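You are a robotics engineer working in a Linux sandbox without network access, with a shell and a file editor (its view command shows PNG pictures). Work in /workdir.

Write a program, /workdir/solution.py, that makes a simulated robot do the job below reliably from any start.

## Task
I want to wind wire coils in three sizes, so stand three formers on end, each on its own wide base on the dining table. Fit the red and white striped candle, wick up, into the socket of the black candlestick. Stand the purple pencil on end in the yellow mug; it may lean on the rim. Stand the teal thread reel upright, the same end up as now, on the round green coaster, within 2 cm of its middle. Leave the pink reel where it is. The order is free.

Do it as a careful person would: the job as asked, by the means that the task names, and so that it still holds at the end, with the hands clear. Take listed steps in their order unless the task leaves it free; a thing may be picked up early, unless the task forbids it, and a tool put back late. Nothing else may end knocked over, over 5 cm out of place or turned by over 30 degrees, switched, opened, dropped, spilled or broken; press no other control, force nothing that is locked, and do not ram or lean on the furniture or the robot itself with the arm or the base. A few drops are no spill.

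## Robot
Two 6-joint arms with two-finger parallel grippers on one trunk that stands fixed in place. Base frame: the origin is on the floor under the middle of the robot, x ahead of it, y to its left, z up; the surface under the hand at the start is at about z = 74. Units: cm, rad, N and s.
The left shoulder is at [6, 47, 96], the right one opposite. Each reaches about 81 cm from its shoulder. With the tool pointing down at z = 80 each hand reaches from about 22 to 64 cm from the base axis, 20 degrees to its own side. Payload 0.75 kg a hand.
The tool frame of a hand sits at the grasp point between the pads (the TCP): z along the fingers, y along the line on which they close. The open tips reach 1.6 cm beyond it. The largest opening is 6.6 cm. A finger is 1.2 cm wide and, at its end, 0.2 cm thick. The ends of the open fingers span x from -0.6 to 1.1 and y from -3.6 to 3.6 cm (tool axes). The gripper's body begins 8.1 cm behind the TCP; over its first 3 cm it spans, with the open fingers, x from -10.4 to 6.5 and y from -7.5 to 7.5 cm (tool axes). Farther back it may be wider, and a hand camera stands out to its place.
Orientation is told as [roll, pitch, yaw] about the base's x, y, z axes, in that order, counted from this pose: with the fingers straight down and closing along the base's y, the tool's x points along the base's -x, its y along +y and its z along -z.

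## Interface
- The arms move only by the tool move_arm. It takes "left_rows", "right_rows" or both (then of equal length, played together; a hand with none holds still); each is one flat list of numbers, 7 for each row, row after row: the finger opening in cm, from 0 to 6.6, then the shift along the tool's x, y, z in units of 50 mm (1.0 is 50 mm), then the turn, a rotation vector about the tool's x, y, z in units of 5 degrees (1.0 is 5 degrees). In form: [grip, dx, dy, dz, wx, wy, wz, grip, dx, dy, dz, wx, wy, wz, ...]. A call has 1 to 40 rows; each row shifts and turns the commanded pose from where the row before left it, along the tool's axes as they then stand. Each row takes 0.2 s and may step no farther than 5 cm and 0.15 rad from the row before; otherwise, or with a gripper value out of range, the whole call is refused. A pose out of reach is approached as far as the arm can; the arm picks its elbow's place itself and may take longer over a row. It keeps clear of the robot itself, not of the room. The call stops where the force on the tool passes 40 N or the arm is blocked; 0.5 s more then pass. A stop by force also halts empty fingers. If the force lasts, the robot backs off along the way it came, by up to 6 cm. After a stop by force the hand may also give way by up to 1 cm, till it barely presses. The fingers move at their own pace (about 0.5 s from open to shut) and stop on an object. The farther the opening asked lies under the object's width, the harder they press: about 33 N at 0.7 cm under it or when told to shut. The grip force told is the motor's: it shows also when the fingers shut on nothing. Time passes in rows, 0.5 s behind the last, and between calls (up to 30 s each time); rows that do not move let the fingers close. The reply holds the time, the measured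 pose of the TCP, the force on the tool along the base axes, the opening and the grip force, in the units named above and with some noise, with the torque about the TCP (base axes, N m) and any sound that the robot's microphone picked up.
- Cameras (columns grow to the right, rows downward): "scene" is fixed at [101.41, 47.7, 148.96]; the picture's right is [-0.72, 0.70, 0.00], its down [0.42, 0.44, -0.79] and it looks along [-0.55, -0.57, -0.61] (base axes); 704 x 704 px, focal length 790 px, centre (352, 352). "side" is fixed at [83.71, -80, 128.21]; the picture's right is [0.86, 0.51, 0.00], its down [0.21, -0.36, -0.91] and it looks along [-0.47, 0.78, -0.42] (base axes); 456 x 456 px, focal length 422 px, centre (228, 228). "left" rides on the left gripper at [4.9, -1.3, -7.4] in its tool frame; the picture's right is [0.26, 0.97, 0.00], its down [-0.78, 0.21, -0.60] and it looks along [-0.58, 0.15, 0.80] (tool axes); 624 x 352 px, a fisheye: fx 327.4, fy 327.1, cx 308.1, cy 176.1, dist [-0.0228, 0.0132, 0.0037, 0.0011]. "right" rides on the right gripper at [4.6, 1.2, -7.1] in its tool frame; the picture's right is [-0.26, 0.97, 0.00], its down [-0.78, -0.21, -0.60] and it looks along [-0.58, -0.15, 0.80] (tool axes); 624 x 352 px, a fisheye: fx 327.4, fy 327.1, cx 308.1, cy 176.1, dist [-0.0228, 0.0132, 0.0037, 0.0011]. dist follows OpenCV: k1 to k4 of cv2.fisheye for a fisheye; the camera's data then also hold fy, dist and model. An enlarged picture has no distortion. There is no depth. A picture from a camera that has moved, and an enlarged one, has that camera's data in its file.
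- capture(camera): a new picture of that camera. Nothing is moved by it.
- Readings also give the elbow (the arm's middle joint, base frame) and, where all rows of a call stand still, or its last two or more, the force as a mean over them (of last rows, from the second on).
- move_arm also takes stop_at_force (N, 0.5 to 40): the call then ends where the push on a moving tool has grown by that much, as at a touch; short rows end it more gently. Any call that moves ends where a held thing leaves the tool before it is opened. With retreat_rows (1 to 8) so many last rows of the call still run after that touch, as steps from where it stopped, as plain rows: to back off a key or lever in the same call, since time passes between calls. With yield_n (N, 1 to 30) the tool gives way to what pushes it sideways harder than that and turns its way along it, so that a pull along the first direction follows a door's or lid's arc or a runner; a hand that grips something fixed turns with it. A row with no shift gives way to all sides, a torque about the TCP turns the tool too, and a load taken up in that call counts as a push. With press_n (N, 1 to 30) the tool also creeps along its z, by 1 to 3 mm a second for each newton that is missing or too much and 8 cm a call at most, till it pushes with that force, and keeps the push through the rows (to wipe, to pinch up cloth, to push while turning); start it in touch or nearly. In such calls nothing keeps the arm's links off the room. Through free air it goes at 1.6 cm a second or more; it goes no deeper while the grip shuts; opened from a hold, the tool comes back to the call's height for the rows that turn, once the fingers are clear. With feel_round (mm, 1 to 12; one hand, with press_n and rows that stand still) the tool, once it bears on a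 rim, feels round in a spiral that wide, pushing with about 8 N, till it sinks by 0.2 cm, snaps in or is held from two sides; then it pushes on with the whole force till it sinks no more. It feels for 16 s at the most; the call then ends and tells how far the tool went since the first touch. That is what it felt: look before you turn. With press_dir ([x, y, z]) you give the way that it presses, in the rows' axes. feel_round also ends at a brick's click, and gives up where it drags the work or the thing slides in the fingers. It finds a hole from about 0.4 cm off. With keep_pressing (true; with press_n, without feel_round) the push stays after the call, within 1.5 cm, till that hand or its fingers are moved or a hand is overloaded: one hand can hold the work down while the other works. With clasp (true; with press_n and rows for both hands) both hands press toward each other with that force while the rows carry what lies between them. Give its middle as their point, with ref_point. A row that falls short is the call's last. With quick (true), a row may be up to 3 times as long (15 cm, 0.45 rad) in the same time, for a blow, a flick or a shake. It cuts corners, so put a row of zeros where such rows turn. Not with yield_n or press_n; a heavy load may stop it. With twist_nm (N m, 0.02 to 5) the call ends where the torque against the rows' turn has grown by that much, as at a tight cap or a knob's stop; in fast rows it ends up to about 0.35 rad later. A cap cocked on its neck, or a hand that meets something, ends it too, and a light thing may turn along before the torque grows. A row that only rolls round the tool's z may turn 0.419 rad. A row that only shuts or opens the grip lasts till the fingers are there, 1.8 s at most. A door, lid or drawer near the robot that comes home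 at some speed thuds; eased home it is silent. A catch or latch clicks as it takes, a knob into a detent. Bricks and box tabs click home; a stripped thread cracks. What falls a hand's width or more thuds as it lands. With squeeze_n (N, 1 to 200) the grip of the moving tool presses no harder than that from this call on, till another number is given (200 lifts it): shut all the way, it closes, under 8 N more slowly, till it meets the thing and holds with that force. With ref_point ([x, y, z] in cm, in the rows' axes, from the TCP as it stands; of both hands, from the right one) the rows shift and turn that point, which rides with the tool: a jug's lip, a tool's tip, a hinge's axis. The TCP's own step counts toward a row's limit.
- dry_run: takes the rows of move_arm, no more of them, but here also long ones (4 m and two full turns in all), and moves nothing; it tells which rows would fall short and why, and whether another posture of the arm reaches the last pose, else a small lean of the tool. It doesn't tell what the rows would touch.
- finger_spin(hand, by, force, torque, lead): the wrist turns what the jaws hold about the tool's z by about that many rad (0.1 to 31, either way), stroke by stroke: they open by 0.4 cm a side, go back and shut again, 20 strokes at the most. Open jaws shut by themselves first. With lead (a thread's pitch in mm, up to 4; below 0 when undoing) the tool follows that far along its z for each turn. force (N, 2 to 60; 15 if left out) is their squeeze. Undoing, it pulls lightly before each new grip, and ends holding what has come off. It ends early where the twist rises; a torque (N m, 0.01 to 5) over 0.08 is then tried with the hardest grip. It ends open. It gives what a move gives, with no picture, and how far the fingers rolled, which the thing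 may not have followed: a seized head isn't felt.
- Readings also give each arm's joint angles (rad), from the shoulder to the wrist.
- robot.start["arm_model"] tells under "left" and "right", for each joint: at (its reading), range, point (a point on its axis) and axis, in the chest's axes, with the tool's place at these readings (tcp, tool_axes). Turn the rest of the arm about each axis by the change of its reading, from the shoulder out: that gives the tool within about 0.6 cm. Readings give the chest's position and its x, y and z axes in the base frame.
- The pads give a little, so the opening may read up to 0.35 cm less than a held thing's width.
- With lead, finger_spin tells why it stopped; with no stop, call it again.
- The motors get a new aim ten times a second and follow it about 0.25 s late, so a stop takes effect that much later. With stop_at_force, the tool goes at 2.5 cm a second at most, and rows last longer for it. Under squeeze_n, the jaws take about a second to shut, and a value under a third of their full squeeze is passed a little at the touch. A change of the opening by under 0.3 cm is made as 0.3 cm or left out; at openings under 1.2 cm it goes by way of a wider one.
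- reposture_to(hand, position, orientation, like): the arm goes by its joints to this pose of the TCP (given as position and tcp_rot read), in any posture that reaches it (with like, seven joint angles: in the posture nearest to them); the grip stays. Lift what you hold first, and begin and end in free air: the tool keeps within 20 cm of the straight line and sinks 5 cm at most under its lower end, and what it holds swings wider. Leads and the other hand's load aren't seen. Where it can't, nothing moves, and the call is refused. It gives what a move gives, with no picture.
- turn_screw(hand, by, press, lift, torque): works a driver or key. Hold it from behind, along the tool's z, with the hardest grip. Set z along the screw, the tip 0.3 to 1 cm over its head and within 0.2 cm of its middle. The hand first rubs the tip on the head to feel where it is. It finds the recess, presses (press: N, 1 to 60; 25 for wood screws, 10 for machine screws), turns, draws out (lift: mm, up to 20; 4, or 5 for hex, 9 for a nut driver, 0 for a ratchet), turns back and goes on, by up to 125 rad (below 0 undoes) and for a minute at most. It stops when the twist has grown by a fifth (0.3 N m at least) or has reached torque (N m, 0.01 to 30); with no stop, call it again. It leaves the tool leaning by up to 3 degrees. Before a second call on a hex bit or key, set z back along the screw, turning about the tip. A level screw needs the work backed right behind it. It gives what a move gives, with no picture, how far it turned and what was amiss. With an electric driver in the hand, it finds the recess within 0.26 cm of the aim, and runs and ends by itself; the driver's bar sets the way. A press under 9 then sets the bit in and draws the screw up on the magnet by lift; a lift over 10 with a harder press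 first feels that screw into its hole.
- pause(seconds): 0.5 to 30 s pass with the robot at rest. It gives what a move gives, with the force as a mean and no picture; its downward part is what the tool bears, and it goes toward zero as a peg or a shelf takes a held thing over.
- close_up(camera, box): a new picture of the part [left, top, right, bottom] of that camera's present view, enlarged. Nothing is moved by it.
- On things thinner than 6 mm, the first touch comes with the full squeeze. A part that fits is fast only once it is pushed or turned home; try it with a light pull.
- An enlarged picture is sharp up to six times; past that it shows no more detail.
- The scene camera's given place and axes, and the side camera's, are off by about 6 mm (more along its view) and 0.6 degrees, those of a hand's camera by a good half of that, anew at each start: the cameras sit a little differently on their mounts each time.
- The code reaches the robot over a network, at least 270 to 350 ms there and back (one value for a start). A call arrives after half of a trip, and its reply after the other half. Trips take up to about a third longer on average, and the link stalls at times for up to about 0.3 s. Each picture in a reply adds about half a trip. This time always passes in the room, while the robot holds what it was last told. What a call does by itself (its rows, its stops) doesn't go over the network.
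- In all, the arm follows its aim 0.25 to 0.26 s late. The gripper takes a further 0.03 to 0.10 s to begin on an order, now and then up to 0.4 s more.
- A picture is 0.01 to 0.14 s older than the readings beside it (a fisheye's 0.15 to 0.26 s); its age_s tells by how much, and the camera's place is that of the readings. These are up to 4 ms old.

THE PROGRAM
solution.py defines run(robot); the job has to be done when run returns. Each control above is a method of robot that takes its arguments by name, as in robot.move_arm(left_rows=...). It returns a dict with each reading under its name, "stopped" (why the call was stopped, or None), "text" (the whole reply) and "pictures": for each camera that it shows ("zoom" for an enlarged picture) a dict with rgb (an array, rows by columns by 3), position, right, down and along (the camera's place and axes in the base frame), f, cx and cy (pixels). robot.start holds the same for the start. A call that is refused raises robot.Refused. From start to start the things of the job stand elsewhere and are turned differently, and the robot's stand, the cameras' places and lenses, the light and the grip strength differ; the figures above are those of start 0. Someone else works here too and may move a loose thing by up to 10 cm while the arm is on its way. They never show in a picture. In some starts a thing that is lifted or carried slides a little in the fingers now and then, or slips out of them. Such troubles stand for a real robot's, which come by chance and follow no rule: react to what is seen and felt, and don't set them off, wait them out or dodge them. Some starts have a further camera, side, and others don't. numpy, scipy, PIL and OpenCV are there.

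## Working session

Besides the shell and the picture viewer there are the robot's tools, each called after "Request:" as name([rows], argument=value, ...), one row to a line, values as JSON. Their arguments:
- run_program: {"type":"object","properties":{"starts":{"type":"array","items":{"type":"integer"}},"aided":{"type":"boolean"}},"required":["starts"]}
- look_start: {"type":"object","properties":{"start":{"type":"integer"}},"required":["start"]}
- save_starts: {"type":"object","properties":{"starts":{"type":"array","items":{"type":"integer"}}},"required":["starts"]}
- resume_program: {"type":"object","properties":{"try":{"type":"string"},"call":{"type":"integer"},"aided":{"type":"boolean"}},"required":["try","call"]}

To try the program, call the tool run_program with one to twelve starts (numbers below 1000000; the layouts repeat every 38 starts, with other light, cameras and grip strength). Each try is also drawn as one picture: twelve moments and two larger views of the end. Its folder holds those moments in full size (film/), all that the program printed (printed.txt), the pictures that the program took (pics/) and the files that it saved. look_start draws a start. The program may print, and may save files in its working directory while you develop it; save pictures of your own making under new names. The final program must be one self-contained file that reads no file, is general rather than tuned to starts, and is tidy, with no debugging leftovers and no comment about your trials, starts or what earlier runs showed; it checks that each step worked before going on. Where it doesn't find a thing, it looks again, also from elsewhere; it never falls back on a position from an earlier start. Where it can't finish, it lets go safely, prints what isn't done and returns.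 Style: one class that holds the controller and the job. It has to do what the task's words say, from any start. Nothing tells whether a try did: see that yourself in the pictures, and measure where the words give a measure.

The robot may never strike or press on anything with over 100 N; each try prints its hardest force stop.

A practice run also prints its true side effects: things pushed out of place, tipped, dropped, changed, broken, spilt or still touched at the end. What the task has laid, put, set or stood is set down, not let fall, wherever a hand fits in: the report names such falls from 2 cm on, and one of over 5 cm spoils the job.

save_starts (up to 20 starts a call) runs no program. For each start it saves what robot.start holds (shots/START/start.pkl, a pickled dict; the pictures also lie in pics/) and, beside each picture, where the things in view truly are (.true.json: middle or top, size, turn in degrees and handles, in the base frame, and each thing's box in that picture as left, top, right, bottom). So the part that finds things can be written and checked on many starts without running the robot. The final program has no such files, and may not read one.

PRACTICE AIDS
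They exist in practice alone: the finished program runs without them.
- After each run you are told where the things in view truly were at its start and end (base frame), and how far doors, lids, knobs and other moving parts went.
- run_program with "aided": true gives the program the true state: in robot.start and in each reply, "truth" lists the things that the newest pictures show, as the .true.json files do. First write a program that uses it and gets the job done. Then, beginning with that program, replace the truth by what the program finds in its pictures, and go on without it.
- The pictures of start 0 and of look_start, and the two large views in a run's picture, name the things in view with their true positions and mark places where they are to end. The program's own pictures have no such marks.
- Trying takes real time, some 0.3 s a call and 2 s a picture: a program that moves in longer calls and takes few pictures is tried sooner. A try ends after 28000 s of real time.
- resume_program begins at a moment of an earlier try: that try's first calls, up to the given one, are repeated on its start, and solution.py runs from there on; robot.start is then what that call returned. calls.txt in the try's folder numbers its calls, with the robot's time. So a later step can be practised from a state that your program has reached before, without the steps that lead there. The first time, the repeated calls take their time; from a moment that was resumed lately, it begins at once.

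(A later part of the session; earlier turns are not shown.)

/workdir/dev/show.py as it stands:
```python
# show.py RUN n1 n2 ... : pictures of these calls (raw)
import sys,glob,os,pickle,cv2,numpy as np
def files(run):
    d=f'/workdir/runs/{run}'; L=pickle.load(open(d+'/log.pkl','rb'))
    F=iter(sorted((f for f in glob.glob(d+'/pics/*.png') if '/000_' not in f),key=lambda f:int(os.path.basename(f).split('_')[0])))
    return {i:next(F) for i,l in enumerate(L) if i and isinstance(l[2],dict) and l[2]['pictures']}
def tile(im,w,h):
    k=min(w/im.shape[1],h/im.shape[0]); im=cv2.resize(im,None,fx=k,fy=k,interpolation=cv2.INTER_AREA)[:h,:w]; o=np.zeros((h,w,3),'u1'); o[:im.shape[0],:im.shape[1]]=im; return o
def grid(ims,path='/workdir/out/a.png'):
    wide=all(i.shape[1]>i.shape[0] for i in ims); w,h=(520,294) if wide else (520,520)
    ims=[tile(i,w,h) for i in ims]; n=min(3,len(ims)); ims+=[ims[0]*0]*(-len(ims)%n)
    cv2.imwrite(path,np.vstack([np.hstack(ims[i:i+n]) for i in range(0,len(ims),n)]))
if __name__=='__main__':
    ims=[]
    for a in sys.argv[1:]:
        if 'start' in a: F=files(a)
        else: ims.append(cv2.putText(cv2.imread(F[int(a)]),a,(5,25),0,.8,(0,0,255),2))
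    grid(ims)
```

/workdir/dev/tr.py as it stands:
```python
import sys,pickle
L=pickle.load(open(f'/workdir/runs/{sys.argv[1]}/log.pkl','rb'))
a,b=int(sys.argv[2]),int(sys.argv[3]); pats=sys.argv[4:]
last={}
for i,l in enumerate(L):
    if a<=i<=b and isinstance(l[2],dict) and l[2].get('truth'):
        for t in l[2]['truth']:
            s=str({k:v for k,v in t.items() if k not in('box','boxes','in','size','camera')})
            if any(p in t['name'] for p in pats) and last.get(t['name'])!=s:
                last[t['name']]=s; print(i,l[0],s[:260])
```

Request:
resume_program(try="008_start11", call=130, aided=true)

```text
start 11: the program ran to its end; ended at 536 s after 69 calls; force stops 0; side effects: candle left is still touched; picture: runs/010_start11/film.png
truly, at the start (base frame, cm): striped candle middle [55.1, -34.4, 75.8], turned -44.0 degrees; left candlestick socket top [61.5, -43.9, 94.0], turned -44.0 degrees; coloured pencil middle [24.2, -66.6, 75.1], turned 69.0 degrees; mug top [33.2, -72.9, 75.2], turned 52.0 degrees; thread reel middle [33.0, -28.7, 77.0], turned -167.0 degrees; coaster middle [51.0, -67.0, 75.1], turned 17.0 degrees; thread reel middle [44.8, -28.0, 77.0], turned -44.0 degrees; mug middle [34.2, -71.6, 79.4], turned 52.0 degrees
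truly, at the end (base frame, cm): striped candle middle [61.7, -43.9, 115.5], turned 38.0 degrees; left candlestick socket top [61.3, -43.9, 94.0], turned -44.0 degrees; coloured pencil middle [35.0, -72.9, 81.9], turned 27.0 degrees; mug top [33.2, -72.9, 75.2], turned 52.0 degrees; thread reel middle [51.0, -67.1, 77.6], turned 143.0 degrees; coaster middle [51.0, -67.0, 75.1], turned 17.0 degrees; candlestick middle [61.4, -43.9, 85.9], turned -44.0 degrees; thread reel middle [44.8, -28.0, 77.0], turned -44.0 degrees
> P [0.18 0.12] h 2.4 F 4 | A [ 0.07 -0.13] h 2.1 F 1 | B [ 0.2  -0.03] h 2.4 F 12 85.9
> P [0.34 0.11] h 2.0 F 7 | A [0.22 0.11] h 2.2 F -1 | B [0.07 0.06] h 1.0 F -1 85.9
> P [-0.06  0.07] h 2.2 F 7 | A [-0.06  0.14] h 2.1 F -4 | B [0.11 0.2 ] h 1.1 F -2 85.9
> P [-0.17  0.03] h 2.1 F 10 | A [-0.01  0.18] h 2.0 F -5 | B [ 0.07 -0.01] h 0.9 F -3 85.9
> P [-0.25 -0.24] h 2.2 F 3 | A [-0.1  -0.03] h 2.0 F -5 | B [-0.2  -0.17] h 0.9 F -2 85.9
> P [ 0.08 -0.12] h 2.0 F 9 | A [ 0.02 -0.24] h 2.0 F -6 | B [ 0.06 -0.14] h 0.9 F -4 85.9
> P [ 0.06 -0.11] h 2.4 F 4 | A [ 0.17 -0.19] h 2.1 F -5 | B [ 0.13 -0.21] h 1.0 F 4 85.9
calls 69 robot time 536.1 real 559 cpu 2 MB 174
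```

```bash
cd /workdir/dev; awk '/RELEASE pencil/{f=1} f' ../runs/008_start3/log.txt | grep -E "pencil|pel|SURVEY|STEP|PICK" | cut -c1-200 | head -60; python3 tr.py 008_start3 90 140 pencil | cut -c1-150 | tail -3
```

```text
[ 92   226s]   RELEASE pencil
[ 93   229s]    stay pencil [ 50.33 -33.89  83.14] [-0.14  0.17 -0.97] 1 None
[ 95   234s]  SURVEY
[ 98   234s]   saw scene cak:0.93/1.0/m0.5 mug:0.67/1.0/m0.4 cor:1.00/1.0/m0.5 cae:0.90/0.9/m0.2 pel:0.90/1.0/m48.7 tel:0.76/1.0/m0.7 pil:0.83/1.0/m0.7
[ 98   234s]   saw side cak:0.80/1.0/m0.6 mug:0.72/1.0/m0.9 cor:1.00/0.9/m0.6 cae:0.83/0.9/m0.3 pel:0.92/0.4/m7.5 tel:0.82/1.0/m0.4 pil:0.95/1.0/m0.5
[ 98   234s]   saw right mug:0.91/0.8/m0.8 pel:0.88/1.0/m2.0
[ 98   234s]   pencil       mid [ 51.78 -34.8   81.06] axis [-0.274, 0.278, -0.92] hand None facing 2.3
[ 98   234s] STEP candle
[ 98   234s]  PICK candle
[103   247s]   saw side cak:0.77/1.0/m1.3 mug:0.72/1.0/m0.8 cor:1.00/0.9/m0.5 cae:0.82/0.9/m0.2 pel:0.45/0.4/m2.9 tel:0.87/1.0/m0.2 pil:0.95/1.0/m0.5
[132   306s]  SURVEY
[135   306s]   saw side cak:0.81/1.0/m0.3 mug:0.72/1.0/m0.6 cor:1.00/0.9/m0.7 cae:0.89/1.0/m1.1 pel:0.43/0.4/m2.8 tel:0.84/1.0/m0.3 pil:0.93/1.0/m0.4
[135   306s]   search pencil
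[135   306s]    stay pencil [ 46.95 -38.35  74.87] [ 0.1  1.  -0. ] 1.5 None
[135   306s]    saw scene pel:0.93/0.3/m0.0
[135   306s]    saw side pel:0.43/0.4/m0.0
[135   306s]   pencil       mid [ 47.03 -37.66  74.88] axis [0.1, 0.995, -0.0] hand None facing 0.5
[135   306s]  SURVEY
[138   306s]   saw scene cak:0.87/1.0/m0.3 mug:0.68/1.0/m0.5 cor:1.00/1.0/m0.6 cae:0.84/1.0/m0.8 pel:0.94/0.3/m0.0 tel:0.68/1.0/m0.8 pil:0.82/1.0/m0.4
[138   306s]   pencil       mid [ 47.02 -37.66  74.88] axis [0.1, 0.995, -0.0] hand None facing 1.1
[138   306s] STEP pencil
[138   306s]  PICK pencil
[143   326s]   saw scene cak:0.91/1.0/m0.3 mug:0.70/1.0/m0.2 cor:1.00/1.0/m0.5 cae:0.83/1.0/m0.6 pel:0.94/0.3/m0.0 tel:0.75/1.0/m0.5 pil:0.83/1.0/m0.4
[146   333s]   search pencil
Trouble: the pencil could not be seen.
[147   338s]  SURVEY
[150   338s]   saw scene cak:0.91/1.0/m0.3 mug:0.68/1.0/m0.2 cor:1.00/1.0/m0.5 cae:0.84/1.0/m0.7 pel:0.95/0.3/m0.0 tel:0.69/1.0/m0.5 pil:0.83/1.0/m0.5
[150   338s]   pencil       mid [ 47.01 -37.65  74.88] axis [0.1, 0.995, -0.0] hand None facing 2.2
[150   338s] STEP pencil
[150   338s]  PICK pencil
[153   338s]   saw scene cak:0.91/1.0/m0.3 mug:0.66/1.0/m0.3 cor:1.00/1.0/m0.5 cae:0.83/1.0/m0.6 pel:0.93/0.3/m0.0 tel:0.67/1.0/m0.6 pil:0.83/1.0/m0.4
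[156   349s]   search pencil
Trouble: the pencil could not be seen.
[157   354s]  SURVEY
[160   354s]   saw scene cak:0.91/1.0/m0.3 cor:1.00/1.0/m0.5 cae:0.83/1.0/m0.6 pel:0.73/0.8/m0.1 tel:0.71/1.0/m0.5 pil:0.83/1.0/m0.5
[160   354s]   pencil       mid [ 47.   -37.67  74.88] axis [0.101, 0.995, -0.0] hand None facing 3.2
[160   354s] STEP pencil
[160   354s]  PICK pencil
[163   354s]   saw scene cak:0.91/1.0/m0.3 mug:0.70/1.0/m0.7 cor:1.00/1.0/m0.5 cae:0.83/1.0/m0.6 pel:0.95/0.3/m0.0 tel:0.71/1.0/m0.5 pil:0.83/1.0/m0.4
[166   365s]   search pencil
Trouble: the pencil could not be seen.
[167   370s]  SURVEY
[170   370s]   saw scene cak:0.91/1.0/m0.3 mug:0.67/1.0/m0.6 cor:1.00/1.0/m0.5 cae:0.83/1.0/m0.6 pel:0.93/0.3/m0.0 tel:0.72/1.0/m0.5 pil:0.83/1.0/m0.4
[170   370s]   pencil       mid [ 47.   -37.66  74.88] axis [0.101, 0.995, -0.0] hand None facing 4.3
[170   370s] STEP pencil
[170   370s]  PICK pencil
[173   370s]   saw scene cak:0.91/1.0/m0.3 mug:0.68/1.0/m0.6 cor:1.00/1.0/m0.5 cae:0.83/1.0/m0.6 pel:0.94/0.3/m0.1 tel:0.72/1.0/m0.6 pil:0.83/1.0/m0.4
[176   380s]   search pencil
Trouble: the pencil could not be seen.
[177   386s]  SURVEY
[180   386s]   saw scene cak:0.91/1.0/m0.3 cor:1.00/1.0/m0.4 cae:0.83/1.0/m0.6 pel:0.77/0.8/m0.1 tel:0.74/1.0/m0.5 pil:0.83/1.0/m0.4
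[180   386s]   pencil       mid [ 46.98 -37.68  74.88] axis [0.101, 0.995, -0.0] hand None facing 5.4
[180   386s]  SURVEY
[183   386s]   saw scene cak:0.92/1.0/m0.4 mug:0.69/1.0/m0.5 cor:1.00/1.0/m0.5 cae:0.83/1.0/m0.6 pel:1.00/0.3/m0.1 tel:0.74/1.0/m0.5 pil:0.83/1.0/m0.2
[183   386s]   pencil       mid [ 46.98 -37.68  74.88] axis [0.101, 0.995, -0.0] hand None facing 5.9
Not in place: pencil.
90 close_up {'name': 'coloured pencil', 'centre': [50.3, -33.8, 82.5], 'yaw': 130.0, 'tilt': 77, 'foot_top_z': [74.8, 90.2]}
94 move_arm {'name': 'coloured pencil', 'centre': [51.2, -34.1, 81.5], 'yaw': 136.0, 'tilt': 94, 'foot_top_z': [74.8, 88.2]}
```

```bash
cd /workdir/dev; awk '/PICK teal/{f=1} f' ../runs/008_start4/log.txt | grep -v " mid \["| cut -c1-200 | head -50
```

```text
[ 26    96s]  PICK teal reel
[ 27   104s]   travel right [ 0.8  -0.25  1.6   0.    1.6   0.  ] err mrad [  2.  -7.  12.  -0. -12.   1.] tcp [ 22.91 -28.76 112.94]
[ 28   110s]   travel left [-0.9   0.81  1.29 -0.7   0.97 -1.55] err mrad [ 4.  8. -7.  2.  8.  1.] tcp [29.68 -0.2  85.65]
[ 31   110s]   saw scene cak:1.00/1.0/m0.5 mug:0.74/1.0/m0.7 cor:1.00/1.0/m0.9 cae:0.75/1.0/m0.5 pel:1.00/1.0/m0.7 tel:0.88/1.0/m0.3 pil:0.63/1.0/m0.7
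[ 31   110s]   saw side cak:0.89/1.0/m0.3 mug:0.68/1.0/m0.8 cor:1.00/1.0/m0.8 cae:0.83/0.9/m0.3 pel:0.79/1.0/m0.6 tel:0.75/1.0/m0.3 pil:0.91/1.0/m0.5
[ 31   110s]   saw left 
[ 32   115s]   reach left [29.31 -0.68 83.52] err [ 0.07 -0.11 -0.13] deg [-0.13 -0.18 -0.14] F [4.3, -3.9, 5.8] w 5.0
[ 33   118s]   reach left [29.11 -1.02 81.56] err [-0.01  0.04 -0.12] deg [-0.01 -0.13 -0.07] F [1.5, -1.0, 5.4] w 5.0
[ 34   118s]   saw left 
[ 34   118s]   search teal reel
Trouble: the teal reel could not be seen.
[ 35   122s] reach left [29.68 -0.2  85.65] err [ 0.    0.03 -0.14] deg [0.34 0.04 0.1 ] F [-3.2, 2.9, -9.0] w 5.0
[ 35   122s]  SURVEY
[ 38   122s]   saw scene cak:1.00/1.0/m0.5 mug:0.73/1.0/m1.0 cor:1.00/1.0/m0.9 cae:0.75/1.0/m0.4 pel:1.00/1.0/m0.7 tel:0.90/1.0/m0.4 pil:0.66/1.0/m0.6
[ 38   122s]   saw side cak:0.88/1.0/m0.3 mug:0.69/1.0/m0.7 cor:1.00/1.0/m0.7 cae:0.82/0.9/m0.3 pel:0.72/1.0/m0.5 tel:0.75/1.0/m0.3 pil:0.89/1.0/m0.5
[ 38   122s]   saw left 
[ 38   122s]   level 74.93
[ 38   122s] STEP teal reel
[ 38   122s]  PICK teal reel
[ 38   122s]   travel right [ 0.8  -0.25  1.6   0.    1.6   0.  ] err mrad [  0.  -6.  11.   2. -10.  -1.] tcp [ 22.93 -28.78 112.95]
[ 39   132s]   travel left [-0.95  0.73  1.42 -0.71  0.76  1.37] err mrad [-0. -3.  3.  6. -1. -7.] tcp [29.12 -0.   85.87]
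[ 42   132s]   saw scene cak:1.00/1.0/m0.5 mug:0.75/1.0/m0.8 cor:1.00/1.0/m0.9 cae:0.75/1.0/m0.4 pel:1.00/1.0/m0.6 tel:0.87/1.0/m0.2 pil:0.81/1.0/m0.2
[ 42   132s]   saw side cak:0.91/1.0/m0.3 mug:0.69/1.0/m0.6 cor:1.00/1.0/m0.6 cae:0.83/0.9/m0.4 pel:0.68/1.0/m0.5 tel:0.77/1.0/m0.3 pil:0.88/1.0/m0.5
[ 42   132s]   saw left pel:0.97/1.0/m1.1
[ 43   138s]   reach left [28.95 -0.57 83.51] err [-0.15  0.09  0.02] deg [ 0.2   0.23 -0.06] F [-9.8, 14.4, 3.9] w 5.0
[ 44   140s]   reach left [28.85 -0.95 81.55] err [ 0.02  0.01 -0.04] deg [ 0.27  0.19 -0.03] F [-6.7, 12.4, 5.2] w 5.0
[ 45   140s]   saw left pel:0.97/1.0/m1.2 tel:0.94/0.7/m0.5
[ 46   143s]   reach left [28.78 -1.19 80.37] err [ 0.08 -0.16  0.1 ] deg [-0.51 -0.27  0.05] F [-5.0, 9.1, 5.0] w 5.0
[ 47   145s]   reach left [28.72 -1.42 79.19] err [-0.04  0.01 -0.04] deg [ 0.18 -0.02 -0.12] F [-9.2, 13.8, 6.2] w 5.0
[ 48   145s]   saw left pel:0.90/0.6/m1.5 tel:0.93/1.0/m1.0
[ 49   148s]   reach left [28.65 -1.65 78.01] err [-0.    0.12 -0.06] deg [ 0.24 -0.03 -0.1 ] F [-7.5, 13.1, 6.3] w 5.0
[ 50   149s]   grip left 0 -> 2.84
[ 51   151s]   reach left [28.71 -1.42 79.69] err [ 0.19  0.27 -0.16] deg [ 0.21 -0.06  0.43] F [10.3, -14.6, -9.3] w 2.84
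[ 52   154s]   reach left [29.12 -0.   85.87] err [-0.1  -0.02  0.05] deg [ 0.15  0.04 -0.13] F [8.8, -13.9, -7.9] w 2.84
[ 52   154s]  PLACE teal reel
[ 52   154s]   travel right [ 0.8  -0.25  1.6   0.    1.6   0.  ] err mrad [  0.  -7.  11.   2. -12.  -1.] tcp [ 22.9  -28.79 112.98]
[ 53   159s]   travel left [-0.68  1.13  0.72 -0.    0.71  0.02] err mrad [ 0.  3.  5. -8.  5.  3.] tcp [57.57  5.01 83.57]
[ 53   159s]   LOWER teal reel
[ 56   159s]     saw scene tel:0.74/1.0/m2.0 cor:1.00/1.0/m1.8
[ 56   159s]     saw side tel:0.67/1.0/m1.3 cor:1.00/1.0/m1.5
[ 56   159s]     saw left tel:0.87/1.0/m2.1
[ 56   159s]    watched: end-floor [-0.15  0.11  5.12] axis [0.007, -0.004, 1.0] load [0.17, 0.009, 0.766, -0.564, 0.001, -0.826]
[ 57   164s]    reach left [57.68  4.91 81.46] err [-0.09  0.04 -0.41] deg [0.17 0.64 0.02] F [-1.2, -0.3, 4.7] w 2.84
      offset namespace(aside=np.float64(0.13369830411855116), height=np.float64(2.590309272553853), askew=np.float64(0.011619417260691692))
[ 58   166s]    reach left [57.68  4.91 80.16] err [-0.1   0.11 -0.33] deg [0.33 0.37 0.05] F [-6.1, 5.4, 5.4] w 2.84
      offset namespace(aside=np.float64(0.177073225673203), height=np.float64(1.3709368232479449), askew=np.float64(0.008591214005866269))
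[ 61   166s]     saw scene tel:0.62/1.0/m1.9 cor:0.94/0.9/m1.7
[ 61   166s]     saw side cor:0.95/0.9/m1.6
[ 61   166s]     saw left tel:0.79/1.0/m1.4 cor:0.98/0.4/m1.1
[ 61   166s]    watched: end-floor [-0.06  0.15  1.36] axis [-0.004, -0.006, 1.0] load [0.181, 0.056, 0.789, -0.557, -0.006, -0.83]
```

```bash
cd /workdir/dev; export OMP_NUM_THREADS=1; python3 - <<'E'
from show import *
F=files('008_start3'); G=files('008_start4')
def crop(f,box): 
    im=cv2.imread(f); return cv2.resize(im[box[1]:box[3],box[0]:box[2]],(520,520),interpolation=cv2.INTER_CUBIC)
import pickle
ims=[cv2.imread(F[133]),cv2.imread(F[134]),cv2.imread(F[98]),cv2.imread(G[31]),cv2.imread(G[34]),cv2.imread(G[42])]
grid(ims)
E
```

```text
(no output)
```

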